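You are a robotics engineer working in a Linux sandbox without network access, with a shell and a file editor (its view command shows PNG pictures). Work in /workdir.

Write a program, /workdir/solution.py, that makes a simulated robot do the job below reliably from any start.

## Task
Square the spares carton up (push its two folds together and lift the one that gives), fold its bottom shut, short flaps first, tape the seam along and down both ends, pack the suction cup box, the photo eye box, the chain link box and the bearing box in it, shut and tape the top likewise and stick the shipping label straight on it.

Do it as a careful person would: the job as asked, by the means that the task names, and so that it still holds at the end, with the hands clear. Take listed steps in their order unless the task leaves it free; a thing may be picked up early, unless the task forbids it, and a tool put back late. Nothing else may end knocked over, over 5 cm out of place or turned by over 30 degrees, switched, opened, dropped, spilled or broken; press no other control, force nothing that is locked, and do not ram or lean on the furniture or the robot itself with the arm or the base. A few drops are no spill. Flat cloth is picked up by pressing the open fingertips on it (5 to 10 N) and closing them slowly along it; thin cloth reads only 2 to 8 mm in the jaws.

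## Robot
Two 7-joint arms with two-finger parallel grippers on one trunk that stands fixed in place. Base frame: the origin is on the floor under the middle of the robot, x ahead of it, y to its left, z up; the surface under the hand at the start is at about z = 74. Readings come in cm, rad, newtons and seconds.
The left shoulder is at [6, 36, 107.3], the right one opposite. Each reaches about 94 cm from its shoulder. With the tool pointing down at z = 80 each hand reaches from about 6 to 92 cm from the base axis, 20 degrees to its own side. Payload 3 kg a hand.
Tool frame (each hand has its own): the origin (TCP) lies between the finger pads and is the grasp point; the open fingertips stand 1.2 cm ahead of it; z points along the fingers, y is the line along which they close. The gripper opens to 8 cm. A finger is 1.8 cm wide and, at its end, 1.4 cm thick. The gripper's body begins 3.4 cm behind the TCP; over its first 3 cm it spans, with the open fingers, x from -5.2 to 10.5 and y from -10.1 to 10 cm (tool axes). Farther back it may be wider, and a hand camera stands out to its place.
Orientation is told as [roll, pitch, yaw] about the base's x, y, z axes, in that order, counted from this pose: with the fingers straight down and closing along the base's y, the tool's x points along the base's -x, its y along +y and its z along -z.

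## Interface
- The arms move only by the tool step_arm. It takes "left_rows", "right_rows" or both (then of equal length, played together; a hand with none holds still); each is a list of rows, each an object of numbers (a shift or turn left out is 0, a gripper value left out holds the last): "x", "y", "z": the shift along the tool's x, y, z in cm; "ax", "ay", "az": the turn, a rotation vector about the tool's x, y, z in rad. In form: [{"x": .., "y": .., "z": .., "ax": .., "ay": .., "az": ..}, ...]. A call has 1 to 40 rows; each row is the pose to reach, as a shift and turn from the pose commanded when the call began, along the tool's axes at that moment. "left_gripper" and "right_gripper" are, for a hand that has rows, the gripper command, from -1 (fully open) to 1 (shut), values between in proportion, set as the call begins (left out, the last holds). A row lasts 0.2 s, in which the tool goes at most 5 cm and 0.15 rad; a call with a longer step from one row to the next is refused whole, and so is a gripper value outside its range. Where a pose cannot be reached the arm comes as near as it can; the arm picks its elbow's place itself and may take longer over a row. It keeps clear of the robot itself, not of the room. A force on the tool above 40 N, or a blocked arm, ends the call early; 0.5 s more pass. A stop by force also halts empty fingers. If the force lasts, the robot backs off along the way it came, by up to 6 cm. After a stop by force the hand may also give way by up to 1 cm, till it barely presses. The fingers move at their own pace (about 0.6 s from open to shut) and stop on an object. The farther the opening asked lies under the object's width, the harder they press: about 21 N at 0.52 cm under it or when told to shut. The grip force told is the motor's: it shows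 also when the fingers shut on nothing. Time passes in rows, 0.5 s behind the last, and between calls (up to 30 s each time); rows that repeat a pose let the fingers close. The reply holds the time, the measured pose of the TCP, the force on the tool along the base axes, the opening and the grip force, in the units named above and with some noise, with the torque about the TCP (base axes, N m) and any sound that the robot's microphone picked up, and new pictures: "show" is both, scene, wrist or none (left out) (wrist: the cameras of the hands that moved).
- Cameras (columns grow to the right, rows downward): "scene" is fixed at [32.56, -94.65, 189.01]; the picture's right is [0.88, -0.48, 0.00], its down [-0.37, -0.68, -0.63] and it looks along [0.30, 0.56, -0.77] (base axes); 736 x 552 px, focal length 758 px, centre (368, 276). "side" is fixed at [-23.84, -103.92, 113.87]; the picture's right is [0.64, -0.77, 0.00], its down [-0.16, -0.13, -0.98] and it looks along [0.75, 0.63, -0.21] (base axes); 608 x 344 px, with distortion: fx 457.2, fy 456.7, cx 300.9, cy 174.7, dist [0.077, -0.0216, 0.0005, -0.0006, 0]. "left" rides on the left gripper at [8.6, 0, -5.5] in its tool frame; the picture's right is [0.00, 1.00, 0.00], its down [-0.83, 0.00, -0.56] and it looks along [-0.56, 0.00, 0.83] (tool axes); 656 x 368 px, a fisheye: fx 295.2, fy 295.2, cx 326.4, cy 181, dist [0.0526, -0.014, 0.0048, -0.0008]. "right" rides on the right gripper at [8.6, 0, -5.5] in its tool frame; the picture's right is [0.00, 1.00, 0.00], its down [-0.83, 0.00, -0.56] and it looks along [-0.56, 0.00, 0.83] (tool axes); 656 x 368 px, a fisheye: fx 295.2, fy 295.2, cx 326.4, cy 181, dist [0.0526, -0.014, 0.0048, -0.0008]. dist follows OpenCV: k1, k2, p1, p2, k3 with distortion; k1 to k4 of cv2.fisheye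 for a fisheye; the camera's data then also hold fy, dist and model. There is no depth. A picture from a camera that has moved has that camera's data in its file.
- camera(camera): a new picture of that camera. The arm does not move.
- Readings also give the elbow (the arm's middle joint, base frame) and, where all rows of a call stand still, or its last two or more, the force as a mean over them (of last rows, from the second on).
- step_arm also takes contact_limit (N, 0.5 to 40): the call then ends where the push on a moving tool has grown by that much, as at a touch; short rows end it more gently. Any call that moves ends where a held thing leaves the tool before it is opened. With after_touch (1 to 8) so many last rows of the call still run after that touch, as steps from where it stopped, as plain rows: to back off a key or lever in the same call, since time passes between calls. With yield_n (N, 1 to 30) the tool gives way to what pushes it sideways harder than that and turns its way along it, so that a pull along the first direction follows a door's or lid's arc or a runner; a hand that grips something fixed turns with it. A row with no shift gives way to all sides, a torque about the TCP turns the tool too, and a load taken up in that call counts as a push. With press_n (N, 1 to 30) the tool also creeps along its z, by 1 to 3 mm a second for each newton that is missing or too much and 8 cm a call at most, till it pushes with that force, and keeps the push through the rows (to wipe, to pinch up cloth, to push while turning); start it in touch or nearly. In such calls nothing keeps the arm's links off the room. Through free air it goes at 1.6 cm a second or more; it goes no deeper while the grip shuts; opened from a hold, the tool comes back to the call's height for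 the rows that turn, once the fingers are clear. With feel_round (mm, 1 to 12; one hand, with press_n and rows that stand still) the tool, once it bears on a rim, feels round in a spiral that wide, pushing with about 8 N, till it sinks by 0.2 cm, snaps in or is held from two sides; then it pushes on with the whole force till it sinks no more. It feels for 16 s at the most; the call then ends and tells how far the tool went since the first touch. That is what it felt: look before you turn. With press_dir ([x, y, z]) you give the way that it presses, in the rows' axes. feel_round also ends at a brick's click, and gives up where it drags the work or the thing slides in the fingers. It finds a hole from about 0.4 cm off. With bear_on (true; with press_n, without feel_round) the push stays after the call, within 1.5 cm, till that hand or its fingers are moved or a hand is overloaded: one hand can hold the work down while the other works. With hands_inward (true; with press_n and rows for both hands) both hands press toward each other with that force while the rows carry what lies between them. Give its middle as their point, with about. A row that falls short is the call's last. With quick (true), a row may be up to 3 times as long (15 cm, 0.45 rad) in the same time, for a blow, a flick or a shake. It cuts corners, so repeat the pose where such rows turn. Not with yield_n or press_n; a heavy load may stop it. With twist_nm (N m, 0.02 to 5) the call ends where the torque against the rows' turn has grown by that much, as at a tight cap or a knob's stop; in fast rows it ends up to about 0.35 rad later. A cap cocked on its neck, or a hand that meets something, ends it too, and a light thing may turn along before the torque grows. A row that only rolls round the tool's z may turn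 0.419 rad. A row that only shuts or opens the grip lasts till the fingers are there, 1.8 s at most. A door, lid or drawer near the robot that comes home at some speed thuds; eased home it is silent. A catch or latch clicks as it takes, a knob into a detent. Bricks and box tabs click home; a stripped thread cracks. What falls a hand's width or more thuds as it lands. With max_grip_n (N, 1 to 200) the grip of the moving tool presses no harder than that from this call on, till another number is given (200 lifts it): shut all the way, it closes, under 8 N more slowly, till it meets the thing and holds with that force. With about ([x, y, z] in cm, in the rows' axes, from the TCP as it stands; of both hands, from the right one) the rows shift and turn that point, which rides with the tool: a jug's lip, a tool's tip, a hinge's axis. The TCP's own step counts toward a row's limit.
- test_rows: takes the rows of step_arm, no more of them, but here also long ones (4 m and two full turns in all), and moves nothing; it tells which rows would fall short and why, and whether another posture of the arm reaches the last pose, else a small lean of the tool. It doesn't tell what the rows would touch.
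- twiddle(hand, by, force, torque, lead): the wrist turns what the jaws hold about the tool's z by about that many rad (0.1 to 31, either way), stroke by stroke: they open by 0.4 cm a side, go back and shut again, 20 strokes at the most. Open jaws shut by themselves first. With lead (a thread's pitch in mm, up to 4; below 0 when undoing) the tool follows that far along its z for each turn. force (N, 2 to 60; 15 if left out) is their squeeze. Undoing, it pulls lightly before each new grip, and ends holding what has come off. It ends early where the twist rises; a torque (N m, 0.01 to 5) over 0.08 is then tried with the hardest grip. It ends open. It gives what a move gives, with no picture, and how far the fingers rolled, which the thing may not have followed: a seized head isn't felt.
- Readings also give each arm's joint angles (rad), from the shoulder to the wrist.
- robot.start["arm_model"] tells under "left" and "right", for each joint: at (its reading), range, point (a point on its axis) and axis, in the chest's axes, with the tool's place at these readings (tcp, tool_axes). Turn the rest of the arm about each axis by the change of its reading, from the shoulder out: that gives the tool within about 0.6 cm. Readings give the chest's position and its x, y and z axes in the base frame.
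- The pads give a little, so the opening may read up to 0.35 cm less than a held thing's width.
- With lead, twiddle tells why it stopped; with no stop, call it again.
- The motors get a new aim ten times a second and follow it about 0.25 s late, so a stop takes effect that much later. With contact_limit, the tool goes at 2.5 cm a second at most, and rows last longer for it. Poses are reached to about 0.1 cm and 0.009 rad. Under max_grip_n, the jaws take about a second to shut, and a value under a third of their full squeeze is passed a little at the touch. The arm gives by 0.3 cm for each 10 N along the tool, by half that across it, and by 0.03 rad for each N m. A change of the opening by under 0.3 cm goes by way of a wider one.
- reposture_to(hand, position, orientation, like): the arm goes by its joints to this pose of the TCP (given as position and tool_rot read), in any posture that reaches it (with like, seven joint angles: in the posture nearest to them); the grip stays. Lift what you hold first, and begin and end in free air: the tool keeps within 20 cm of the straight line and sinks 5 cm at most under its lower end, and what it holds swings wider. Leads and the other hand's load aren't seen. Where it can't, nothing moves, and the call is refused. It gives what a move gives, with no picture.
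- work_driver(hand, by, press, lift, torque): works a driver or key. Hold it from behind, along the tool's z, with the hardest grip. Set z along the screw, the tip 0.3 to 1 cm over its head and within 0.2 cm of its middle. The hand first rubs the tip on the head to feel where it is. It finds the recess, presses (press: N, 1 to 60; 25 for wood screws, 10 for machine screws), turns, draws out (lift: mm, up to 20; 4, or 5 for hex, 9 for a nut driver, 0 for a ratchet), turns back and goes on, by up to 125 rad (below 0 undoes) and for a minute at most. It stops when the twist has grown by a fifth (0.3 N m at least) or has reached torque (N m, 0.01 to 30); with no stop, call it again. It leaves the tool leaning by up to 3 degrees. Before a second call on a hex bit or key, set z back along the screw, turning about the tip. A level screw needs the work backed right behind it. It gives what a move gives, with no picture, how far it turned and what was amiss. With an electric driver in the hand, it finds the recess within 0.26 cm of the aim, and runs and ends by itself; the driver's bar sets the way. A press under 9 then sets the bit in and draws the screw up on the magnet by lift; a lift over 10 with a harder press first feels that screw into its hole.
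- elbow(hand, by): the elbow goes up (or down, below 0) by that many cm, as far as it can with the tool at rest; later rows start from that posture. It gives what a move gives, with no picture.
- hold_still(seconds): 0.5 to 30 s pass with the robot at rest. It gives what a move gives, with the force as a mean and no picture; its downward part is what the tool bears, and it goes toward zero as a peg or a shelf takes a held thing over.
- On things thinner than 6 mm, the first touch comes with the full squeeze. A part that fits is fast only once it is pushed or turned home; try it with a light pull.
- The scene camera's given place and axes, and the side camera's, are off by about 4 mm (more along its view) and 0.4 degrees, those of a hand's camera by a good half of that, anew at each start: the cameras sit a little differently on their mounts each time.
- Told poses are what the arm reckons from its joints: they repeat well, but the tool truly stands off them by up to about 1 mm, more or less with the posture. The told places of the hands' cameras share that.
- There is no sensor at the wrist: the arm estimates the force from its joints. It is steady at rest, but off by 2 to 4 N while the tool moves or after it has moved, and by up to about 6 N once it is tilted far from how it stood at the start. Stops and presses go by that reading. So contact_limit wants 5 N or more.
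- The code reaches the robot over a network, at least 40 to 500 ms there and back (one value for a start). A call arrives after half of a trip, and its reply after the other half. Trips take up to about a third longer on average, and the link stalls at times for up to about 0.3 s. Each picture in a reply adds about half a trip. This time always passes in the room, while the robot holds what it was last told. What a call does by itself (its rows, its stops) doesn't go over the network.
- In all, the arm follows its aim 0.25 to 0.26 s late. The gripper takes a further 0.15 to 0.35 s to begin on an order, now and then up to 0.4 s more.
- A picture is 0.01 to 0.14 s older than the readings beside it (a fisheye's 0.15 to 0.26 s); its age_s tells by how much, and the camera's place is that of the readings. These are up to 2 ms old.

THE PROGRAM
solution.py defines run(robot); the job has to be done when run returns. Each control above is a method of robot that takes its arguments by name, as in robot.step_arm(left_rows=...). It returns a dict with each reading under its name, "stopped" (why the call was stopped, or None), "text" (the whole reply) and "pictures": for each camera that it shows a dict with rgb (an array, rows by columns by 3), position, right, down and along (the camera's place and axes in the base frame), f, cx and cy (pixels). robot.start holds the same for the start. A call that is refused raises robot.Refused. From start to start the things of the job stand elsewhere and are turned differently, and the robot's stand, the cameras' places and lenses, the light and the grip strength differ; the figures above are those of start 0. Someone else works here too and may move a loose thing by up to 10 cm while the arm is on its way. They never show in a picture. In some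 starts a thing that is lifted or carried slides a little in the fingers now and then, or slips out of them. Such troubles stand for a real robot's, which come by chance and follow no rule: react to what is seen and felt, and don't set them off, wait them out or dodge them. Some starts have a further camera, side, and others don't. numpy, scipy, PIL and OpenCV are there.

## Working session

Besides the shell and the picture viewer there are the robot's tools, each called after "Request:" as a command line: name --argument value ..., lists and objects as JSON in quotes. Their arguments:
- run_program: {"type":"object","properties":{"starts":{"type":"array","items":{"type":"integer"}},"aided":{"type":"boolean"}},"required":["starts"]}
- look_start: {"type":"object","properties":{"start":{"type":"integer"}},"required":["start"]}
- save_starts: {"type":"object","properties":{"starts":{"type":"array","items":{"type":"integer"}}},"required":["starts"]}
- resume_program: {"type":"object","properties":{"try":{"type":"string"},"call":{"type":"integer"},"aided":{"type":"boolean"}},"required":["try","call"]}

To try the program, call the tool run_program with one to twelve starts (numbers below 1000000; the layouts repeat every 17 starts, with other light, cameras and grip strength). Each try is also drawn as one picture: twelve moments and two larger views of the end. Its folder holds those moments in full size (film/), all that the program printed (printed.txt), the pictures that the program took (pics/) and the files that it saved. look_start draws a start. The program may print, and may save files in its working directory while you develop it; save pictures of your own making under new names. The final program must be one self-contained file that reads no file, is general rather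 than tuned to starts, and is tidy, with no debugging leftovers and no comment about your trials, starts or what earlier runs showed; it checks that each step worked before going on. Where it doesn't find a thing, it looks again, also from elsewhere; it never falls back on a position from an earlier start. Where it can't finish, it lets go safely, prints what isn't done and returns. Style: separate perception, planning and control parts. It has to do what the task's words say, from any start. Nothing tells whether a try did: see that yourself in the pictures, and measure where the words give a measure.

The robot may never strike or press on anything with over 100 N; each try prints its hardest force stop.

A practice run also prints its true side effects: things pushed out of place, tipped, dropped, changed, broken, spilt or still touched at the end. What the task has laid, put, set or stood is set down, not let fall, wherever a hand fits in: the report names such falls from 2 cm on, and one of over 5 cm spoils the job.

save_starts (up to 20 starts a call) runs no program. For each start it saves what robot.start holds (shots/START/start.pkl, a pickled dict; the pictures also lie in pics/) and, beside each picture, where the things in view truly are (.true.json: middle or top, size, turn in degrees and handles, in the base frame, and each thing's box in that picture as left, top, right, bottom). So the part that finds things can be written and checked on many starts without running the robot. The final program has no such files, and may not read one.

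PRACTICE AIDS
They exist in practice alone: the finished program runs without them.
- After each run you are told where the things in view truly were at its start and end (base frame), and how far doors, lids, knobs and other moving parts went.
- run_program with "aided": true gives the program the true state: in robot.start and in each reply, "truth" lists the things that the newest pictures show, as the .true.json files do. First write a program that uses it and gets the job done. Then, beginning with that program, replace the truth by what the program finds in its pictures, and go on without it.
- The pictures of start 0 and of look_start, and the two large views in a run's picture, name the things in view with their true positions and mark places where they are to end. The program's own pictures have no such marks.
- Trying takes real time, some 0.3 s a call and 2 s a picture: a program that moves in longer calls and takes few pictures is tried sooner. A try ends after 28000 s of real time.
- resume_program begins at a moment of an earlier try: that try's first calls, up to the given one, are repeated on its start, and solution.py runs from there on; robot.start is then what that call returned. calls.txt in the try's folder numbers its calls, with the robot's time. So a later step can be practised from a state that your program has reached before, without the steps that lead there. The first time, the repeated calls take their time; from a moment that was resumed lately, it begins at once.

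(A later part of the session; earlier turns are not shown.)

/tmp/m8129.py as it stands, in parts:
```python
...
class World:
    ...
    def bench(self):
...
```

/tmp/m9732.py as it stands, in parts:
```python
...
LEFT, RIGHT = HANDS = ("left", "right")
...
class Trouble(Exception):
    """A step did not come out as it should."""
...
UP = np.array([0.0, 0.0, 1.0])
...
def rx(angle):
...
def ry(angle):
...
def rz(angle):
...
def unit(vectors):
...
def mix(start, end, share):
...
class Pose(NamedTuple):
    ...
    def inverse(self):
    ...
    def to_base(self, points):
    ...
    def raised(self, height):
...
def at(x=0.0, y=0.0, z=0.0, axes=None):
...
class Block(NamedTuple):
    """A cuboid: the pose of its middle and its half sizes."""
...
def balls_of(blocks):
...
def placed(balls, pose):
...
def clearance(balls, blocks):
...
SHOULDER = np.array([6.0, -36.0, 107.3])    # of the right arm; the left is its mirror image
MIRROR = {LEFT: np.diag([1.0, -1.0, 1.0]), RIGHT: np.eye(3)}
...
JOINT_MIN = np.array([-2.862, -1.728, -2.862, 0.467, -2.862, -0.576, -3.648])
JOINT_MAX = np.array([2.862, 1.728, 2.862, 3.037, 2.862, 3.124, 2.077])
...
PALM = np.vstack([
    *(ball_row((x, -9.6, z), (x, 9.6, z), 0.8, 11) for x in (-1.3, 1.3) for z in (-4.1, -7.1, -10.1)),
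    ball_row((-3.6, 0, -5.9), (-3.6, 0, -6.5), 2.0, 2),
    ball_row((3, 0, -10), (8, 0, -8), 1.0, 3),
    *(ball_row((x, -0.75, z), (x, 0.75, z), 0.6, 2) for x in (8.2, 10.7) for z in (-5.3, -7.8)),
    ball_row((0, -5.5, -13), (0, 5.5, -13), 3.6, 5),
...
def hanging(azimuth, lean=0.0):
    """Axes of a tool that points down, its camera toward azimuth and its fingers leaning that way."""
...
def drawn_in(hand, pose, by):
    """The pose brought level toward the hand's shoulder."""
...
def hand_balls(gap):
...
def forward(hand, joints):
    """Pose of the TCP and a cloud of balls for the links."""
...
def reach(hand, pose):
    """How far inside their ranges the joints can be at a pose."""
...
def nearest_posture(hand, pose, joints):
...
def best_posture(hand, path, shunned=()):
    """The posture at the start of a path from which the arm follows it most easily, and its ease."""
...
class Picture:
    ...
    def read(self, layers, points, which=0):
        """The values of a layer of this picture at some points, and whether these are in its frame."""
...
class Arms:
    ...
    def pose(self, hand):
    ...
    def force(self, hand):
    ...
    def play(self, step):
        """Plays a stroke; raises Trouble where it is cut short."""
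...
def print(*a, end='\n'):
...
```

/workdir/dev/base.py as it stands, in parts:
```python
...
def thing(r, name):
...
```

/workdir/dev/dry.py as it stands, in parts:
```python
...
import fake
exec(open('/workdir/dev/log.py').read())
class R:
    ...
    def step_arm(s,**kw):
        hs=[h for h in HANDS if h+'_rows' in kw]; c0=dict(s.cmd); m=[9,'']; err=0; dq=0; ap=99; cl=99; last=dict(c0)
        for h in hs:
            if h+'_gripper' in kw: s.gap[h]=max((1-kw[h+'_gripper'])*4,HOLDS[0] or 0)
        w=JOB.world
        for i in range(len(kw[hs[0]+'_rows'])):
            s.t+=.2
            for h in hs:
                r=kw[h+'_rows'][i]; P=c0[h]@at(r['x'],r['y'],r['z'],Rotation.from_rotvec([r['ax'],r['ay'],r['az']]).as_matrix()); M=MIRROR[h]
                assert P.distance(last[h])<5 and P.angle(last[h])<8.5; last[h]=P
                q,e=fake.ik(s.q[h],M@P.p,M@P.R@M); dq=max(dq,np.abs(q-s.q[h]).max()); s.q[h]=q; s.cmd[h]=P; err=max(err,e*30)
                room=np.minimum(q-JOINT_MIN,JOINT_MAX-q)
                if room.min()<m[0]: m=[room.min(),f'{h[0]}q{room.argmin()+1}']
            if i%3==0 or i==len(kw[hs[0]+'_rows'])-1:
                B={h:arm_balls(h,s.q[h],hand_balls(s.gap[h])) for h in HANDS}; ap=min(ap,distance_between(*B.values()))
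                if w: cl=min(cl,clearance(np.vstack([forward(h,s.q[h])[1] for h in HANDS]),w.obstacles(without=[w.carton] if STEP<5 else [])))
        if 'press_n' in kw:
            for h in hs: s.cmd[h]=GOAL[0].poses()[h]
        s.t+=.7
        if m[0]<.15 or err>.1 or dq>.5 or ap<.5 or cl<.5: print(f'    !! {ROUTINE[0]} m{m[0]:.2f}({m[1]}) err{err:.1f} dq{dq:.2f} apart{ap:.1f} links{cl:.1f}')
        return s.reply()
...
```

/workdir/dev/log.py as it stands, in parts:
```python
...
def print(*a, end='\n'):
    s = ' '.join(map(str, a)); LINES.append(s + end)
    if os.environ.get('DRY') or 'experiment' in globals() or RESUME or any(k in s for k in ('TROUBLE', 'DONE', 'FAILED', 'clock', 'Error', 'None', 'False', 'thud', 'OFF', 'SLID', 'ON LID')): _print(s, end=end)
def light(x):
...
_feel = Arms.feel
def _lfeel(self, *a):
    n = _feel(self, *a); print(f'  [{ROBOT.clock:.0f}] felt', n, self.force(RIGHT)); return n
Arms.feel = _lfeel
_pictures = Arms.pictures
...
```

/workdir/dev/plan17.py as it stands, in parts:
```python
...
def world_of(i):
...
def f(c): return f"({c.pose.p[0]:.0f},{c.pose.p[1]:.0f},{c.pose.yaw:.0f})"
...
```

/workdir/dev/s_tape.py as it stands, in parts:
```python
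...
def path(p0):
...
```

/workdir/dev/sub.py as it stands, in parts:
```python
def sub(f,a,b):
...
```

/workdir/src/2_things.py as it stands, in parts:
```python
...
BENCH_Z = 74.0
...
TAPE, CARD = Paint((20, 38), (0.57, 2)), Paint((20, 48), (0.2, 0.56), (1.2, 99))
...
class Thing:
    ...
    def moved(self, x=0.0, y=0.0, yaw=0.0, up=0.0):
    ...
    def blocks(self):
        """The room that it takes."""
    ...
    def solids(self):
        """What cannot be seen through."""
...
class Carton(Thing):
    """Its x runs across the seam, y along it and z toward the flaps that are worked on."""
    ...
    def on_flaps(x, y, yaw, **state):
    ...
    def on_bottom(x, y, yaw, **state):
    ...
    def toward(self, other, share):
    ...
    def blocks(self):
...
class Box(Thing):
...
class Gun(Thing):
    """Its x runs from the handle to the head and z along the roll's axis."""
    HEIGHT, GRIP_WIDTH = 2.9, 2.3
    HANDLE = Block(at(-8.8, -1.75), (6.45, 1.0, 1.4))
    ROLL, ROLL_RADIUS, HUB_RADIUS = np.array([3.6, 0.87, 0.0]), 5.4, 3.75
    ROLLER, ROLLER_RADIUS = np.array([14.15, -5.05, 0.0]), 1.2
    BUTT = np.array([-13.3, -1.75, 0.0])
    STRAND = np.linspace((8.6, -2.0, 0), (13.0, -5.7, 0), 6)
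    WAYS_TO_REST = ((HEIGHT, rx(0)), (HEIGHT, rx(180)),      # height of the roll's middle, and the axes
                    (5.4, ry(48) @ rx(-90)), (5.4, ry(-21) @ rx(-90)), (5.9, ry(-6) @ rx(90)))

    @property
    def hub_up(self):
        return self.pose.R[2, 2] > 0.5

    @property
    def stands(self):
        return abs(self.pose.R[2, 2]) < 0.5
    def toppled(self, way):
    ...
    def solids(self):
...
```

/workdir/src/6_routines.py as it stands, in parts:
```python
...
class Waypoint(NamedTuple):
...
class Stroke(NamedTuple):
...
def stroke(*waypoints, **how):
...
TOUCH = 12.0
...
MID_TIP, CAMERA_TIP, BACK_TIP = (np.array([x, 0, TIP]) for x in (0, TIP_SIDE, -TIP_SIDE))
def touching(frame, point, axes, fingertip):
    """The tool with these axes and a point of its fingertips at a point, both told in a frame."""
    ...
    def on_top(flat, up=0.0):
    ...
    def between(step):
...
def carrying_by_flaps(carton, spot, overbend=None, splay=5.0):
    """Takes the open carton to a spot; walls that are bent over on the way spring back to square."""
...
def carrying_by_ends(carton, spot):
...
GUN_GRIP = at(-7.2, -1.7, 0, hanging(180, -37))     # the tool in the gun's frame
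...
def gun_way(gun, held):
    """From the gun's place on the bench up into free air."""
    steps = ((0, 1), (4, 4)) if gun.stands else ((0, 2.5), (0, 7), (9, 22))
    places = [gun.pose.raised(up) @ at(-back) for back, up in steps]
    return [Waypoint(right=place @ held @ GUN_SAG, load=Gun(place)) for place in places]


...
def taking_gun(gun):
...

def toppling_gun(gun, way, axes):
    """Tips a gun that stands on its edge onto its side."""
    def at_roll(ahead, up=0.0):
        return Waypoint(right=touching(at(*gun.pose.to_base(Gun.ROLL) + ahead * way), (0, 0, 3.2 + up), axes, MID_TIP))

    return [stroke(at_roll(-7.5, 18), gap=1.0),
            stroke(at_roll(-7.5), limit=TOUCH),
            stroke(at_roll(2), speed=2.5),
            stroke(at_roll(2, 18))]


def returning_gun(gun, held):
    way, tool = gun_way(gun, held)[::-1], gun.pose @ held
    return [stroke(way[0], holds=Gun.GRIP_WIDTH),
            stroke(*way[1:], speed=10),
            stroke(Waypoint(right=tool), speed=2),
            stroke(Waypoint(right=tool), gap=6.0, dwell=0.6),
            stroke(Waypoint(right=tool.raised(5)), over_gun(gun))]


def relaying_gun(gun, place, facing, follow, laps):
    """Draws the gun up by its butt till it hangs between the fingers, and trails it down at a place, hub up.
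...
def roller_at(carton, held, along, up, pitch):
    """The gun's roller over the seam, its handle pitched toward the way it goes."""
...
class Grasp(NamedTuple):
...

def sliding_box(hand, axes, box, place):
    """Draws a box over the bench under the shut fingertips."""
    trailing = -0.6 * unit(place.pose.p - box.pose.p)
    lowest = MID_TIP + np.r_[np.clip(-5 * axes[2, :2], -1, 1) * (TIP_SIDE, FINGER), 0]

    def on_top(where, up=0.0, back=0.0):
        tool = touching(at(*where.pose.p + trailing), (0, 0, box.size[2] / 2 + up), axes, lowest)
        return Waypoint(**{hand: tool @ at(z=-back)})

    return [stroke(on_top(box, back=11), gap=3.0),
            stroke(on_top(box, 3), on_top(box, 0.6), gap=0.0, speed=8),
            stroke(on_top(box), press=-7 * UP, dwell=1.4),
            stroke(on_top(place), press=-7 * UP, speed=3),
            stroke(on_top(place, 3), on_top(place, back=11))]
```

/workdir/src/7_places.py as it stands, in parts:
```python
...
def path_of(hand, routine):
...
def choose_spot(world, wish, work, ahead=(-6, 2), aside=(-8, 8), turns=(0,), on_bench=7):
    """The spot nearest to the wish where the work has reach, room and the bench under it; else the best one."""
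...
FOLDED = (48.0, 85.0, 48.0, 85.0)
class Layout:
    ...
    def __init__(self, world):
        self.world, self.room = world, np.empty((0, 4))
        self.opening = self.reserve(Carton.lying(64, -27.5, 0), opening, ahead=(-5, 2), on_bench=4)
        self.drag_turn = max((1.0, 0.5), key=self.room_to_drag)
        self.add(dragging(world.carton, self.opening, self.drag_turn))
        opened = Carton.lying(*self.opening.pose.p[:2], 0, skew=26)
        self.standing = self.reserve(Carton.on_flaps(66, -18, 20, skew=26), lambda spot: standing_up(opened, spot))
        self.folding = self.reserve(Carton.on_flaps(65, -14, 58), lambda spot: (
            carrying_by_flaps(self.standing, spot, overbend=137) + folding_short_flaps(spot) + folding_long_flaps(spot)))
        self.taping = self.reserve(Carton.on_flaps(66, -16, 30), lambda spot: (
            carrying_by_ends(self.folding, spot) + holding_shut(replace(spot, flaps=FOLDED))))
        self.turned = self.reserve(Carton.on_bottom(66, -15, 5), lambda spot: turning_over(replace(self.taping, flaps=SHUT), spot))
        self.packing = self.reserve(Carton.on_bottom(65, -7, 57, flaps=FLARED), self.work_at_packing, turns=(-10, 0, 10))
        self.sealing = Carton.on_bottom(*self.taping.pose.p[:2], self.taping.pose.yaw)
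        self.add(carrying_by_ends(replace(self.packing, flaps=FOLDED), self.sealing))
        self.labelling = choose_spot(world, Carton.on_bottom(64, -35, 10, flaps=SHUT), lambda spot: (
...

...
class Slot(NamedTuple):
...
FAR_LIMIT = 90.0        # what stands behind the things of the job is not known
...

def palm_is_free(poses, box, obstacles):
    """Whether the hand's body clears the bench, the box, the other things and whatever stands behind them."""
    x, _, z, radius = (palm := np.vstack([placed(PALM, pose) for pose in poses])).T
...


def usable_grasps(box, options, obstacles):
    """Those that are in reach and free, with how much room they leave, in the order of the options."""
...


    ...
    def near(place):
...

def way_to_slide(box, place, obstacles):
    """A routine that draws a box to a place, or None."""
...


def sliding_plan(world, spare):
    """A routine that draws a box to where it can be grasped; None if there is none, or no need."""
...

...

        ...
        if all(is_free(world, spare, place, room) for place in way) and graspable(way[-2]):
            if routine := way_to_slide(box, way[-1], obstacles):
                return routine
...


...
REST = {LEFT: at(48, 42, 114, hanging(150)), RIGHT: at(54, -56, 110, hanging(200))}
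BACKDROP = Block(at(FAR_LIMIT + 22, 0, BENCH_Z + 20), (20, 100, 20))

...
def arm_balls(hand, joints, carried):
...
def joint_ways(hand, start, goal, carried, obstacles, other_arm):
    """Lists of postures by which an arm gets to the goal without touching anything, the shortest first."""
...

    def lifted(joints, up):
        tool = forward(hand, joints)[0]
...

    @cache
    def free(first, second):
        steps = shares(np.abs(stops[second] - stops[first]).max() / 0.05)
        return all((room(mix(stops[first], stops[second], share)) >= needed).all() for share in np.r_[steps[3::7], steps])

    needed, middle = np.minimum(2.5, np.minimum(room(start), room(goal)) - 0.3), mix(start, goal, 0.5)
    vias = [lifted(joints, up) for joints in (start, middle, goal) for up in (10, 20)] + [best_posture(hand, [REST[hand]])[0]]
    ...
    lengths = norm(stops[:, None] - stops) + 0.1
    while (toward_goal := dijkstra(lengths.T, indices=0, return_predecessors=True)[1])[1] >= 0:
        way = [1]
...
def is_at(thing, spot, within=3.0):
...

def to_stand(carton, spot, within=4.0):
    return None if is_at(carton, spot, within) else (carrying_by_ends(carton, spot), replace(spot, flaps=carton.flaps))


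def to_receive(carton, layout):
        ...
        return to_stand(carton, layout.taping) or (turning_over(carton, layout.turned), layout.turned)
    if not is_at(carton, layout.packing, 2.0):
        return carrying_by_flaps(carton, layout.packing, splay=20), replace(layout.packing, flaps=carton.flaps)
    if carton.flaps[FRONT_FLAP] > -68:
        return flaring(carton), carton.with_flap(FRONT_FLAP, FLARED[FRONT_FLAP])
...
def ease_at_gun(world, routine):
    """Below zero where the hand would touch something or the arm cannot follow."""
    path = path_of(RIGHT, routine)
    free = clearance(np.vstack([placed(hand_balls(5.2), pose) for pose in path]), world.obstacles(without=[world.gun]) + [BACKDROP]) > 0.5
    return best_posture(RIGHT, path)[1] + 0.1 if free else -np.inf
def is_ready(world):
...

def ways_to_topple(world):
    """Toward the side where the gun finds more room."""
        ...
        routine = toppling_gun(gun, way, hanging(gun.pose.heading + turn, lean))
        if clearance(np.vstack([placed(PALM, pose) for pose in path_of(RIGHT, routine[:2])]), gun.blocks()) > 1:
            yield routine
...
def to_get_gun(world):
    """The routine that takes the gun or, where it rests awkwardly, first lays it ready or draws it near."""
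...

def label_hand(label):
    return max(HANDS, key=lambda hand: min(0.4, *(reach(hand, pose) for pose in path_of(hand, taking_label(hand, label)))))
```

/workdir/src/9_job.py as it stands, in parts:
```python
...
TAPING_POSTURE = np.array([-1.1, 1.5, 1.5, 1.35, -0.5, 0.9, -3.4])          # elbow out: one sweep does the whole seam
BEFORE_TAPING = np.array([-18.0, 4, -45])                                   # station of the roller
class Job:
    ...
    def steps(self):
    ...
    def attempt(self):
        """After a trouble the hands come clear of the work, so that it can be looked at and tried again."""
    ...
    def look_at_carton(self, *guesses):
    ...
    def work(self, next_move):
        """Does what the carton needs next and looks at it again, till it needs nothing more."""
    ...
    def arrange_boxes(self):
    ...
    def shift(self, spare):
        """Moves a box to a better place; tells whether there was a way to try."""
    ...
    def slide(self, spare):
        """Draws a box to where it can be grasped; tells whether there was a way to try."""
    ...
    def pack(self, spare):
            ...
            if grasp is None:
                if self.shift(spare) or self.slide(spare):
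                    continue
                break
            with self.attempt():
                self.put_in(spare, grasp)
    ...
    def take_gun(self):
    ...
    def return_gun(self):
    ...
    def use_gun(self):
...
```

View /workdir/pics/m.png

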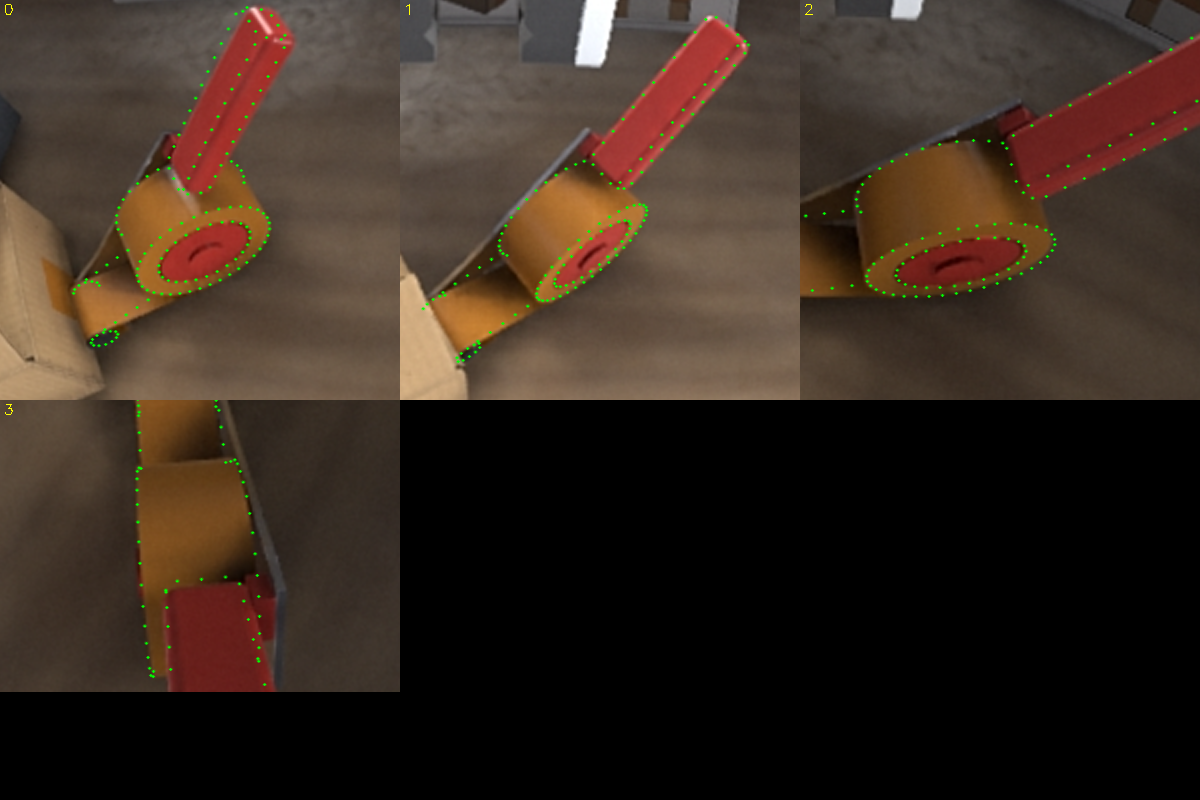

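```bash
cd /workdir; python3 - <<'E'
import sys; sys.path.insert(0,'dev')
from sub import *
sub('src/2_things.py','ry(48) @','ry(47) @')
sub('src/7_places.py','routine[:2])]), gun.blocks()) > 1','routine[:2])]), gun.solids()) > 1')
sub('src/7_places.py','BACKDROP = Block(at(FAR_LIMIT + 22, 0, BENCH_Z + 20), (20, 100, 20))','BACKDROP = Block(at(FAR_LIMIT + 1, 0, BENCH_Z, ry(14)) @ at(20, 0, 20), (20, 100, 20))')
E
cat > /tmp/g2.py <<'E'
exec(open('/workdir/dev/plan17.py').read().split("if __name__")[0])
import collections
w=world_of(3); w.boxes={}; w.carton=Carton.on_flaps(66,-16,30,flaps=FOLDED); rng=np.random.default_rng(int(sys.argv[1])); C=collections.Counter(); t=time.time(); bad=[]
for n in range(100):
    k=n%5; h,R=Gun.WAYS_TO_REST[k]
    while True:
        g=Gun(at(rng.uniform(64,90),rng.uniform(-72,-32),74+h,rz(rng.uniform(0,360))@R)@at(*-Gun.ROLL))
        if clearance(balls_of(g.solids()),w.carton.blocks())>0 and balls_of(g.solids())[:,0].max()<100: break
    w.gun=g
    try: r=to_get_gun(w); kind={5:'take' if is_ready(w) else 'slide',4:'topple',9:'relay'}[len(r)]
    except Trouble: kind='NONE'; bad.append(f'{k}:{g.pose.to_base(Gun.ROLL)[:2].round()}h{g.pose.heading:.0f}')
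    C[k,kind]+=1
print(sorted(C.items()),round(time.time()-t),*bad)
E
(OMP_NUM_THREADS=1 python3 /tmp/g2.py 0 & OMP_NUM_THREADS=1 python3 /tmp/g2.py 1; wait)
```

```text
[((0, 'relay'), 10), ((0, 'slide'), 8), ((0, 'take'), 2), ((1, 'relay'), 9), ((1, 'slide'), 11), ((2, 'NONE'), 5), ((2, 'take'), 8), ((2, 'topple'), 7), ((3, 'NONE'), 9), ((3, 'topple'), 11), ((4, 'NONE'), 9), ((4, 'topple'), 11)] 68 4:[ 86. -71.]h-97 3:[ 79. -60.]h-118 3:[ 89. -54.]h-87 2:[ 86. -33.]h-15 3:[ 85. -53.]h84 4:[ 85. -35.]h96 4:[ 85. -50.]h104 2:[ 75. -36.]h16 3:[ 85. -55.]h-61 3:[ 87. -52.]h124 4:[ 90. -59.]h66 3:[ 81. -43.]h60 2:[ 79. -72.]h-82 3:[ 89. -48.]h115 3:[ 82. -59.]h-104 4:[ 86. -57.]h117 2:[ 86. -55.]h-7 3:[ 89. -52.]h-89 4:[ 88. -53.]h-49 4:[ 88. -45.]h-63 4:[ 69. -37.]h-157 2:[ 82. -57.]h119 4:[ 85. -50.]h80
[((0, 'relay'), 12), ((0, 'slide'), 6), ((0, 'take'), 2), ((1, 'relay'), 14), ((1, 'slide'), 6), ((2, 'NONE'), 8), ((2, 'take'), 7), ((2, 'topple'), 5), ((3, 'NONE'), 6), ((3, 'topple'), 14), ((4, 'NONE'), 7), ((4, 'topple'), 13)] 85 2:[ 77. -67.]h-136 2:[ 77. -52.]h-89 3:[ 84. -64.]h-71 4:[ 85. -37.]h-122 2:[ 87. -47.]h-68 4:[ 90. -62.]h92 3:[ 79. -38.]h-98 2:[ 89. -41.]h-75 2:[ 84. -51.]h54 3:[ 89. -56.]h106 4:[ 86. -67.]h-96 3:[ 88. -71.]h109 4:[ 90. -62.]h-54 2:[ 84. -51.]h-140 4:[ 89. -40.]h-118 3:[ 87. -59.]h8 4:[ 85. -70.]h33 3:[ 81. -34.]h126 4:[ 84. -69.]h60 2:[ 89. -54.]h-59 2:[ 74. -70.]h-130
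```

```bash
cd /workdir; python3 - <<'E'
import sys; sys.path.insert(0,'dev')
from sub import *
between('src/6_routines.py','def toppling_gun','def returning_gun','''def toppling_gun(gun, way, hand, axes):
    """Tips a gun that stands on its edge onto its side."""
    def at_roll(ahead, back=0.0):
        tip = gun.pose.to_base(Gun.ROLL) + ahead * way + 3.2 * UP
        return Waypoint(**{hand: touching(at(), tip, axes, MID_TIP + back * UP)})

    return [stroke(at_roll(-6.5, 13), gap=1.0),
            stroke(at_roll(-6.5), limit=TOUCH),
            stroke(at_roll(2), speed=2.5),
            stroke(at_roll(2, 13))]


''')
sub('src/6_routines.py','def sliding_box(hand, axes, box, place):','def sliding_box(box, place, hand, axes, push=7.0):')
sub('src/6_routines.py','''stroke(on_top(box), press=-7 * UP, dwell=1.4),
            stroke(on_top(place), press=-7 * UP, speed=3),''','''stroke(on_top(box), press=-push * UP, dwell=1.4),
            stroke(on_top(place), press=-push * UP, speed=3),''')
between('src/7_places.py','def way_to_slide','def sliding_plan','''def with_fingertips(work, thing, obstacles):
    """The routine work(hand, axes) for a hand that gets at a thing with as little lean as it can, or None."""
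    leans = ((0, 0), (20, 0), (0, 15), (0, -15), (20, 15), (20, -15), (35, 0), (48, 0), (35, 25), (35, -25))
    for (outward, sideways), hand, azimuth in itertools.product(leans, HANDS, range(90, 450, 30)):
        x, y, _ = thing.pose.p - MIRROR[hand] @ SHOULDER
        routine = work(hand, rz(np.degrees(np.arctan2(y, x))) @ ry(-outward) @ rx(sideways) @ hanging(azimuth))
        path = path_of(hand, routine)
        if palm_is_free(path, thing, obstacles) and reach(hand, path[0]) > 0.2 and best_posture(hand, path)[1] > 0.2:
            return routine
    return None


''')
sub('src/7_places.py','way_to_slide(box, way[-1], obstacles)','with_fingertips(partial(sliding_box, box, way[-1]), box, obstacles)')
between('src/7_places.py','def palm_is_free','def usable_grasps','''def palm_is_free(poses, thing, obstacles):
    """Whether the hand's body clears the bench, a thing, the other things and whatever stands behind them."""
    x, _, z, radius = (palm := np.vstack([placed(PALM, pose) for pose in poses])).T
    return ((x + radius - (z - BENCH_Z) / 4).max() < max(FAR_LIMIT, thing.pose.p[0] + 2) and (z - radius).min() > BENCH_Z + 0.8
            and clearance(palm, obstacles + thing.solids()) >= 0.9)


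''')
between('src/7_places.py','def ways_to_topple','def label_hand','''def to_topple(gun, world):
    """Rather toward the side where the gun finds more room, and else so that its hub comes up."""
    def room(way):
        balls = balls_of(gun.toppled(way).blocks())
        return min(clearance(balls, obstacles + [BACKDROP]), balls[:, 0].mean() - world.bench.front - 5, -1)

    obstacles = world.blocks(without=[gun])
    first, second = sorted((-gun.pose.R[:, 2], gun.pose.R[:, 2]), key=lambda way: -room(way))
    return with_fingertips(partial(toppling_gun, gun, first), gun, obstacles) or with_fingertips(partial(toppling_gun, gun, second), gun, obstacles)


def to_lay_ready(gun, world):
    """What is too far off to be lifted is first drawn near."""
    place = Gun(at(world.bench.front + 10, -55, BENCH_Z + Gun.HEIGHT, rz(-30)))
    options = [relaying_gun(gun, place, facing, follow, laps)
               for laps, facing, follow in itertools.product((0, 1, -1), (1, -1), (0.9, 0.4, 0, -0.4))]
    best = max(options, key=lambda routine: round(ease_at_gun(world, routine), 1))
    if ease_at_gun(world, best) > -0.1:
        return best
    roll = Box(at(*gun.pose.to_base(Gun.ROLL)), (7.0, 7.0, 2 * Gun.HEIGHT), TAPE)
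    nearer = roll.moved(*9 * unit(place.pose.p - gun.pose.to_base(Gun.BUTT))[:2])
    return with_fingertips(partial(sliding_box, roll, nearer, push=15.0), roll, world.blocks(without=[gun]))


def to_get_gun(world):
    """The routine that takes the gun or, where it rests awkwardly, brings it nearer to being taken."""
    gun = world.gun
    routine = taking_gun(gun) if is_ready(world) else to_topple(gun, world) if gun.stands else to_lay_ready(gun, world)
    if routine is None:
        raise Trouble("the tape gun lies where it cannot be taken")
    return routine


''')
E
(OMP_NUM_THREADS=1 python3 /tmp/g2.py 0 & OMP_NUM_THREADS=1 python3 /tmp/g2.py 1; wait)
cat > /tmp/g3.py <<'E'
exec(open('/workdir/dev/plan17.py').read().split("if __name__")[0])
for i in range(17):
    w=world_of(i); w.boxes={}; w.carton=Carton.on_flaps(66,-16,30,flaps=FOLDED); g=w.gun; r=taking_gun(g); P=path_of(RIGHT,r); q=best_posture(RIGHT,P)[0]; e=ease_at_gun(w,r)
    for p in P: q=nearest_posture(RIGHT,p,q)
    w.gun=None; ready=roller_at(w.carton,GUN_GRIP,*BEFORE_TAPING); q1=nearest_posture(RIGHT,ready.right,TAPING_POSTURE); load=balls_of(Gun(GUN_GRIP.inverse()).blocks())
    way=next(joint_ways(RIGHT,q,q1,np.vstack([hand_balls(2.3),load]),w.obstacles(),arm_balls(LEFT,best_posture(LEFT,[REST[LEFT]])[0],hand_balls(8))))
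    print(i,f(g),f'e{e:.2f}',len(way),*[f"{(G:=forward(RIGHT,mix(a,b,s))[0]@GUN_GRIP.inverse()).to_base(Gun.ROLL).round().astype(int)}" for a,b in zip(way,way[1:]) for s in (0,.25,.5,.75,1)] if i<6 else '')
E
OMP_NUM_THREADS=1 python3 /tmp/g3.py
```

```text
[((0, 'relay'), 10), ((0, 'slide'), 8), ((0, 'take'), 2), ((1, 'relay'), 9), ((1, 'slide'), 11), ((2, 'NONE'), 6), ((2, 'take'), 8), ((2, 'topple'), 6), ((3, 'NONE'), 5), ((3, 'topple'), 15), ((4, 'topple'), 20)] 80 2:[ 75. -47.]h-2 3:[ 89. -54.]h-87 2:[ 86. -33.]h-15 2:[ 75. -36.]h16 2:[ 72. -61.]h-49 3:[ 87. -52.]h124 2:[ 79. -72.]h-82 3:[ 89. -48.]h115 3:[ 83. -68.]h142 2:[ 86. -55.]h-7 3:[ 89. -52.]h-89
[((0, 'relay'), 12), ((0, 'slide'), 6), ((0, 'take'), 2), ((1, 'relay'), 14), ((1, 'slide'), 6), ((2, 'NONE'), 5), ((2, 'take'), 7), ((2, 'topple'), 8), ((3, 'NONE'), 3), ((3, 'topple'), 17), ((4, 'topple'), 20)] 96 2:[ 77. -52.]h-89 3:[ 82. -65.]h143 2:[ 87. -47.]h-68 2:[ 89. -41.]h-75 2:[ 84. -51.]h54 3:[ 89. -56.]h106 3:[ 88. -71.]h109 2:[ 89. -54.]h-59
0 (81,-66,33) e-inf 3 [ 76 -68 100] [ 71 -66  95] [ 65 -65  92] [ 59 -65  90] [ 53 -66  89] [ 53 -66  89] [ 60 -57  87] [ 66 -50  88] [ 74 -44  92] [ 81 -42  99]
1 (77,-52,21) e-inf 3 [ 72 -54 100] [ 73 -50  96] [ 72 -50  92] [ 71 -53  89] [ 69 -60  85] [ 69 -60  85] [ 71 -52  84] [ 74 -45  86] [ 77 -41  91] [ 81 -42  99]
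2 (77,-66,15) e-inf 3 [ 72 -67 100] [ 73 -57  97] [ 73 -49  98] [ 73 -43 104] [ 71 -40 112] [ 71 -40 112] [ 71 -38 111] [ 73 -37 108] [ 76 -39 104] [ 81 -42  99]
3 (86,-63,26) e-inf 3 [ 81 -65 100] [ 81 -56 108] [ 79 -49 116] [ 76 -43 123] [ 73 -38 129] [ 73 -38 129] [ 74 -39 116] [ 76 -39 107] [ 78 -39 102] [ 81 -42  99]
4 (80,-68,30) e-inf 3 [ 75 -69 100] [ 70 -68  95] [ 65 -66  92] [ 59 -66  90] [ 53 -66  89] [ 53 -66  89] [ 59 -57  87] [ 66 -49  88] [ 74 -44  92] [ 81 -42  99]
5 (86,-53,32) e-inf 3 [ 81 -55 100] [ 76 -61  98] [ 70 -69  98] [ 61 -78  98] [ 50 -89 100] [ 50 -89 100] [ 61 -76  95] [ 69 -64  93] [ 76 -52  95] [ 81 -42  99]
6 (74,-70,16) e-inf 3
7 (75,-76,10) e-inf 3
8 (75,-71,10) e-inf 3
9 (86,-53,-12) e-inf 4
10 (79,-65,8) e-inf 3
11 (86,-56,4) e-inf 3
12 (86,-57,34) e-inf 3
13 (80,-65,10) e-inf 3
14 (84,-64,7) e-inf 3
15 (75,-76,10) e-inf 3
16 (84,-58,34) e-inf 3
```

```bash
cd /workdir; python3 - <<'E'
import sys; sys.path.insert(0,'dev')
from sub import *
sub('src/6_routines.py','tip = gun.pose.to_base(Gun.ROLL) + ahead * way + 3.2 * UP','tip = gun.pose.to_base(Gun.ROLL) + ahead * way + rz(gun.pose.heading) @ (2.5, 0, 3.2)')
sub('src/7_places.py','world.obstacles(without=[world.gun]) + [BACKDROP]) > 0.5','world.obstacles(without=[world.gun]) + [BACKDROP]) > 0')
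sub('src/6_routines.py','((0, 2.5), (0, 7), (9, 22))','((0, 2.5), (0, 7), (6, 15))')
between('src/7_places.py','    def lifted(joints, up):','    @cache\n    def free(','''    def on_straight_way(share, up):
        tool, joints = forward(hand, start)[0].toward(forward(hand, goal)[0], share), mix(start, goal, share)
        found = nearest_posture(hand, drawn_in(hand, tool.raised(up), up / 3), joints)
        return joints if found is None else found

''')
between('src/7_places.py','    needed, middle = np.minimum(2.5','    while (toward_goal','''    needed = np.minimum(2.5, np.minimum(room(start), room(goal)) - 0.3)
    vias = [on_straight_way(share, up) for share in np.linspace(0, 1, 5) for up in (0, 9, 20)] + [best_posture(hand, [REST[hand]])[0]]
    vias += list(np.clip(np.random.default_rng(0).normal(on_straight_way(0.5, 15), 0.4, (60, 7)), JOINT_MIN + 0.3, JOINT_MAX - 0.3))
    stops = np.array([goal, start] + [via for via in vias if (room(via) >= needed).all()])
    tools = [forward(hand, joints)[0].p for joints in stops]
    lengths = cdist(stops, stops) + cdist(tools, tools) / 15 + 0.1
''')
E
sed -i 's/if i<6 else/if i%3==0 or i==7 else/' /tmp/g3.py
(OMP_NUM_THREADS=1 python3 /tmp/g2.py 0 & OMP_NUM_THREADS=1 python3 /tmp/g3.py; wait)
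```

```text
0 (81,-66,33) e0.68 3 [ 78 -66  93] [ 76 -55  86] [ 75 -47  86] [ 75 -43  90] [ 77 -45  98] [ 77 -45  98] [ 78 -43  99] [ 79 -42  99] [ 80 -42  99] [ 81 -42  99]
1 (77,-52,21) e0.68 3
2 (77,-66,15) e0.67 3
3 (86,-63,26) e0.68 3 [ 83 -64  93] [ 80 -52  84] [ 77 -44  83] [ 77 -40  88] [ 79 -44  98] [ 79 -44  98] [ 79 -42  99] [ 80 -42  99] [ 80 -41  99] [ 81 -42  99]
4 (80,-68,30) e0.68 3
5 (86,-53,32) e0.68 3
6 (74,-70,16) e0.67 3 [ 72 -70  93] [ 72 -56  85] [ 72 -46  84] [ 73 -42  89] [ 76 -45  99] [ 76 -45  99] [ 77 -43 100] [ 79 -42 100] [ 80 -42 100] [ 81 -42  99]
7 (75,-76,10) e0.67 3 [ 73 -75  93] [ 73 -60  83] [ 73 -48  82] [ 74 -43  88] [ 76 -46  99] [ 76 -46  99] [ 78 -44 100] [ 79 -43 100] [ 80 -42 100] [ 81 -42  99]
8 (75,-71,10) e0.67 3
9 (86,-53,-12) e0.64 4 [ 84 -51  93] [ 83 -49  99] [ 82 -47 105] [ 80 -45 112] [ 78 -43 118] [ 78 -43 118] [ 79 -43 111] [ 81 -44 106] [ 82 -45 105] [ 84 -48 108] [ 84 -48 108] [ 84 -39 107] [ 83 -36 107] [ 82 -37 104] [ 81 -42  99]
10 (79,-65,8) e0.68 3
11 (86,-56,4) e0.68 4
12 (86,-57,34) e0.68 3 [ 84 -58  93] [ 80 -48  86] [ 77 -42  85] [ 77 -39  89] [ 79 -43  98] [ 79 -43  98] [ 79 -42  99] [ 80 -41  99] [ 80 -41  99] [ 81 -42  99]
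13 (80,-65,10) e0.68 3
14 (84,-64,7) e0.67 4
15 (75,-76,10) e0.67 3 [ 73 -75  93] [ 73 -60  83] [ 73 -48  82] [ 74 -43  88] [ 76 -46  99] [ 76 -46  99] [ 78 -44 100] [ 79 -43 100] [ 80 -42 100] [ 81 -42  99]
16 (84,-58,34) e0.68 3
[((0, 'relay'), 2), ((0, 'slide'), 7), ((0, 'take'), 11), ((1, 'relay'), 10), ((1, 'slide'), 10), ((2, 'NONE'), 3), ((2, 'take'), 8), ((2, 'topple'), 9), ((3, 'NONE'), 6), ((3, 'topple'), 14), ((4, 'NONE'), 1), ((4, 'topple'), 19)] 60 4:[ 69. -34.]h131 3:[ 89. -54.]h-87 2:[ 86. -33.]h-15 3:[ 85. -53.]h84 2:[ 75. -36.]h16 3:[ 85. -55.]h-61 3:[ 89. -48.]h115 3:[ 83. -68.]h142 2:[ 86. -55.]h-7 3:[ 89. -52.]h-89
```

```bash
cd /workdir; python3 - <<'E'
import sys; sys.path.insert(0,'dev')
from sub import *
sub('src/9_job.py','balls_of(Gun(GUN_GRIP.inverse()).blocks())','balls_of(Gun(GUN_GRIP.inverse()).blocks()) + (0, 0, 0, 1.5)')
sub('src/7_places.py','''        self.sealing = Carton''','''        self.aside = choose_spot(world, Carton.on_bottom(65, -25, 20), lambda spot: carrying_by_flaps(self.packing, spot))
        self.sealing = Carton''')
sub('src/7_places.py','''def to_stand(carton, spot, within=4.0):
    return None if is_at(carton, spot, within) else (carrying_by_ends(carton, spot), replace(spot, flaps=carton.flaps))
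''','''def to_stand(carton, spot, within=4.0, carrying=carrying_by_ends):
    return None if is_at(carton, spot, within) else (carrying(carton, spot), replace(spot, flaps=carton.flaps))
''')
sub('src/7_places.py','''    if not is_at(carton, layout.packing, 2.0):
        return carrying_by_flaps(carton, layout.packing, splay=20), replace(layout.packing, flaps=carton.flaps)
''','''    if move := to_stand(carton, layout.packing, 2.0, partial(carrying_by_flaps, splay=20)):
        return move
''')
sub('src/9_job.py','''                if self.shift(spare) or self.slide(spare):
                    continue
                break
''','''                if not (self.shift(spare) or self.slide(spare)):
                    self.work(lambda carton: to_stand(carton, self.layout.aside, carrying=carrying_by_flaps))
                    self.arrange_boxes()
                continue
''')
sub('dev/log.py',"'experiment' in globals() or RESUME or any(k in s for k in ('TROUBLE',","'VERBOSE' in globals() or any(k in s for k in ('TROUBLE', 'GUN', 'REFUSED',")
sub('dev/log.py',"""    n = _feel(self, *a); print(f'  [{ROBOT.clock:.0f}] felt', n, self.force(RIGHT)); return n
""","""    F, play = [], self.play
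    def recorded(step): play(step); F.append(self.force(RIGHT) @ a[1])
    self.play = recorded
    try: return _feel(self, *a)
    finally: del self.play; print(f'  [{ROBOT.clock:.0f}] felt', len(F) - 1, ' '.join(f'{f:.1f}' for f in F))
""")
E
cat > dev/x.py <<'E'
DROP=[-1]
def _drop(A):
    DROP[0]=-1; g=A.pose(RIGHT)@GUN_GRIP.inverse(); print(f'[{ROBOT.clock:.0f}] GUN let go at',g.to_base(Gun.ROLL).round(),g.R[2].round(1))
    A.play(stroke(Waypoint(right=A.aims[RIGHT]),gap=3.2,dwell=0.6)); raise Trouble('let go')
def _hook(name):
    fn=getattr(Arms,name)
    def call(self,*a):
        if DROP[0]>=0 and self.loads[RIGHT] is not None and (name=='feel' or a[0]==RIGHT):
            if DROP[0]==0 or name=='feel': _drop(self)
            DROP[0]-=1
        return fn(self,*a)
    setattr(Arms,name,call)
_hook('reposture'); _hook('feel'); _tgg=to_get_gun
def to_get_gun(w):
    g=w.gun; s=f'[{ROBOT.clock:.0f}] GUN {g.to_base(Gun.ROLL)[:2].round()} h{g.pose.heading:.0f} a{np.argmax([R[2]@g.pose.R[2] for _,R in Gun.WAYS_TO_REST])}'
    try: r=_tgg(w); s+=' '+{5:'take' if is_ready(w) else 'slide',4:'topple',9:'relay'}[len(r)]; return r
    finally: print(s)
_note1=Job.note
Job.note=lambda self,t: str(t)=='let go' or _note1(self,t)
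def experiment(job):
    global STEP
    rng=np.random.default_rng(int(abs(job.arms.pose(LEFT).p.prod())*100))
    for STEP in range(4): job.steps()[STEP][1]()
    STEP=4
    for k in rng.permutation([0,2,3,4,5,9])[:4]:
        DROP[0]=k; job.take_gun()
        with job.attempt(): job.use_gun()
        job.return_gun(); job.look_at_carton(replace(job.world.carton,flaps=FOLDED))
        if ROBOT.clock>1200: break
    job.steps()[4][1](); print('DONE')
E
cp dev/x.py dev/x_drop.py; cat dev/dryall.sh; bash dev/dryall.sh 2>&1 | cut -c1-150 | tail -60
```

```text
cd /workdir; F='^  File\|^    [a-z_^~]\|Traceback\|roll.*rq7\|feel.*rq7\|setting_box.*links-\?0.[012]\|\^\^\|^$'
(python3 dev/dry.py 0 1 2 3 4 5 6 7 8 2>&1 | grep -v "$F" | cut -c1-300 > /tmp/a.txt) & python3 dev/dry.py 9 10 11 12 13 14 15 16 2>&1 | grep -v "$F" | cut -c1-300 >/tmp/b.txt; wait; cat /tmp/a.txt /tmp/b.txt | tr '\n' '~' | sed 's/~DONE clock \([0-9]*\)[^~]*/ ok \1/g' | tr '~' '\n'
    !! flaring:1201 m0.74(rq4) err0.0 dq0.04 apart0.3 links11.1
    !! setting_box:1435 m0.64(lq7) err0.0 dq0.04 apart12.8 links-0.3
    !! setting_box:1436 m0.71(lq7) err0.0 dq0.00 apart18.3 links-0.3
    !! folding_long_flaps:1255 m1.08(rq4) err0.0 dq0.03 apart-0.4 links7.1
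    !! folding_long_flaps:1250 m0.69(rq4) err0.0 dq0.12 apart0.4 links7.1
    !! folding_long_flaps:1257 m0.82(rq6) err0.0 dq0.00 apart0.4 links7.1 ok 1238
== start 11
    !! edge_fold:1242 m0.88(lq4) err0.0 dq0.02 apart0.4 links31.3
    !! folding_long_flaps:1255 m1.00(rq4) err0.0 dq0.03 apart0.1 links31.3
    !! flaring:1201 m0.74(rq4) err0.0 dq0.04 apart0.3 links11.1
    !! folding_long_flaps:1255 m1.08(rq4) err0.0 dq0.03 apart-0.4 links7.1
    !! folding_long_flaps:1250 m0.69(rq4) err0.0 dq0.12 apart0.4 links7.1
    !! folding_long_flaps:1257 m0.82(rq6) err0.0 dq0.00 apart0.4 links7.1 ok 1227
== start 12
    !! edge_fold:1242 m0.88(lq4) err0.0 dq0.02 apart0.4 links29.9
    !! folding_long_flaps:1255 m1.00(rq4) err0.0 dq0.03 apart0.1 links29.9
    !! flaring:1201 m0.74(rq4) err0.0 dq0.04 apart0.3 links11.1
    !! folding_long_flaps:1255 m1.08(rq4) err0.0 dq0.03 apart-0.4 links7.1
    !! folding_long_flaps:1250 m0.69(rq4) err0.0 dq0.12 apart0.4 links7.1
    !! folding_long_flaps:1257 m0.82(rq6) err0.0 dq0.00 apart0.4 links7.1
    ?? ease left -0.02 close_in C(63.0,-35.0,10) k90 f90,90,90,90 0.4 0.3 0.4 0.1 0.1 0.1 0.1 0.3
    !! taking_label:1371 m0.12(lq5) err0.0 dq0.14 apart58.0 links7.7
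    !! pinch:1020 m0.12(lq5) err0.0 dq0.01 apart58.0 links7.7
    !! taking_label:1373 m0.12(lq5) err0.0 dq0.03 apart57.1 links8.3
    !! taking_label:1374 m0.14(lq5) err0.0 dq0.03 apart54.0 links12.1 ok 1166
== start 13
    !! edge_fold:1242 m0.88(lq4) err0.0 dq0.02 apart0.4 links30.2
    !! folding_long_flaps:1255 m1.00(rq4) err0.0 dq0.03 apart0.1 links30.2
    !! flaring:1201 m0.74(rq4) err0.0 dq0.04 apart0.3 links11.1
    !! folding_long_flaps:1255 m1.08(rq4) err0.0 dq0.03 apart-0.4 links7.1
    !! folding_long_flaps:1250 m0.69(rq4) err0.0 dq0.12 apart0.4 links7.1
    !! folding_long_flaps:1257 m0.82(rq6) err0.0 dq0.00 apart0.4 links7.1 ok 1179
== start 14
    !! edge_fold:1242 m0.87(lq4) err0.0 dq0.02 apart0.2 links26.6
    !! folding_long_flaps:1255 m0.94(rq4) err0.0 dq0.03 apart-0.1 links26.6
    !! flaring:1201 m0.53(rq4) err0.0 dq0.06 apart-0.3 links11.1
    !! flaring:1202 m0.48(rq4) err0.0 dq0.08 apart0.2 links7.7
    !! folding_long_flaps:1255 m0.86(rq4) err0.0 dq0.03 apart-0.5 links7.1
    !! folding_long_flaps:1250 m0.50(rq4) err0.0 dq0.15 apart-0.1 links7.1
    !! folding_long_flaps:1257 m0.70(rq6) err0.0 dq0.00 apart-0.1 links7.1 ok 1195
== start 15
    !! edge_fold:1242 m0.88(lq4) err0.0 dq0.02 apart0.4 links30.8
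    !! folding_long_flaps:1255 m1.00(rq4) err0.0 dq0.03 apart0.1 links30.8
    !! flaring:1201 m0.74(rq4) err0.0 dq0.04 apart0.3 links11.1
    !! taking_box:1420 m0.44(lq4) err0.0 dq0.03 apart25.2 links-0.2
    !! pinch:1020 m0.44(lq4) err0.0 dq0.00 apart25.5 links-0.2
    !! folding_long_flaps:1255 m1.08(rq4) err0.0 dq0.03 apart-0.4 links7.1
    !! folding_long_flaps:1250 m0.69(rq4) err0.0 dq0.12 apart0.4 links7.1
    !! folding_long_flaps:1257 m0.82(rq6) err0.0 dq0.00 apart0.4 links7.1
label clearance 3.5 left C(63.0,-35.0,10) k90 f90,90,90,90
label clearance 3.5 left C(63.0,-35.0,10) k90 f90,90,90,90 ok 1256
== start 16
    !! edge_fold:1242 m0.88(lq4) err0.0 dq0.02 apart0.4 links31.3
    !! folding_long_flaps:1255 m1.00(rq4) err0.0 dq0.03 apart0.1 links31.3
    !! flaring:1201 m0.74(rq4) err0.0 dq0.04 apart0.3 links11.1
    !! setting_box:1435 m0.65(lq7) err0.0 dq0.04 apart12.8 links-0.3
    !! setting_box:1436 m0.72(lq7) err0.0 dq0.00 apart18.2 links-0.3
    !! folding_long_flaps:1255 m1.08(rq4) err0.0 dq0.03 apart-0.4 links7.1
    !! folding_long_flaps:1250 m0.69(rq4) err0.0 dq0.12 apart0.4 links7.1
    !! folding_long_flaps:1257 m0.82(rq6) err0.0 dq0.00 apart0.4 links7.1 ok 1170
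```

```bash
cd /workdir; sed -i 's/ap<.5 or cl<.5/ap<-.6 or cl<-.4/' dev/dry.py; cat /tmp/a.txt /tmp/b.txt | grep -c DONE; cat /tmp/a.txt /tmp/b.txt | grep -v 'apart-\?0\.[0-5]\|links-0\.[0-3]\|DONE\|== start\|label\|lq5' | cut -c1-160 | head; python3 dev/mkx.py dev/x.py
```

```text
17
    !! folding_long_flaps:1255 m0.97(rq4) err0.0 dq0.03 apart-0.6 links7.1
    !! folding_long_flaps:1250 m0.58(rq4) err0.0 dq0.11 apart-2.3 links7.1
    !! folding_long_flaps:1257 m0.90(rq4) err0.0 dq0.00 apart-2.3 links7.1
    !! folding_long_flaps:1258 m0.83(rq4) err0.0 dq0.06 apart-1.5 links8.4
    ?? ease left -0.02 close_in C(63.0,-35.0,10) k90 f90,90,90,90 0.4 0.3 0.4 0.1 0.1 0.1 0.1 0.3
```

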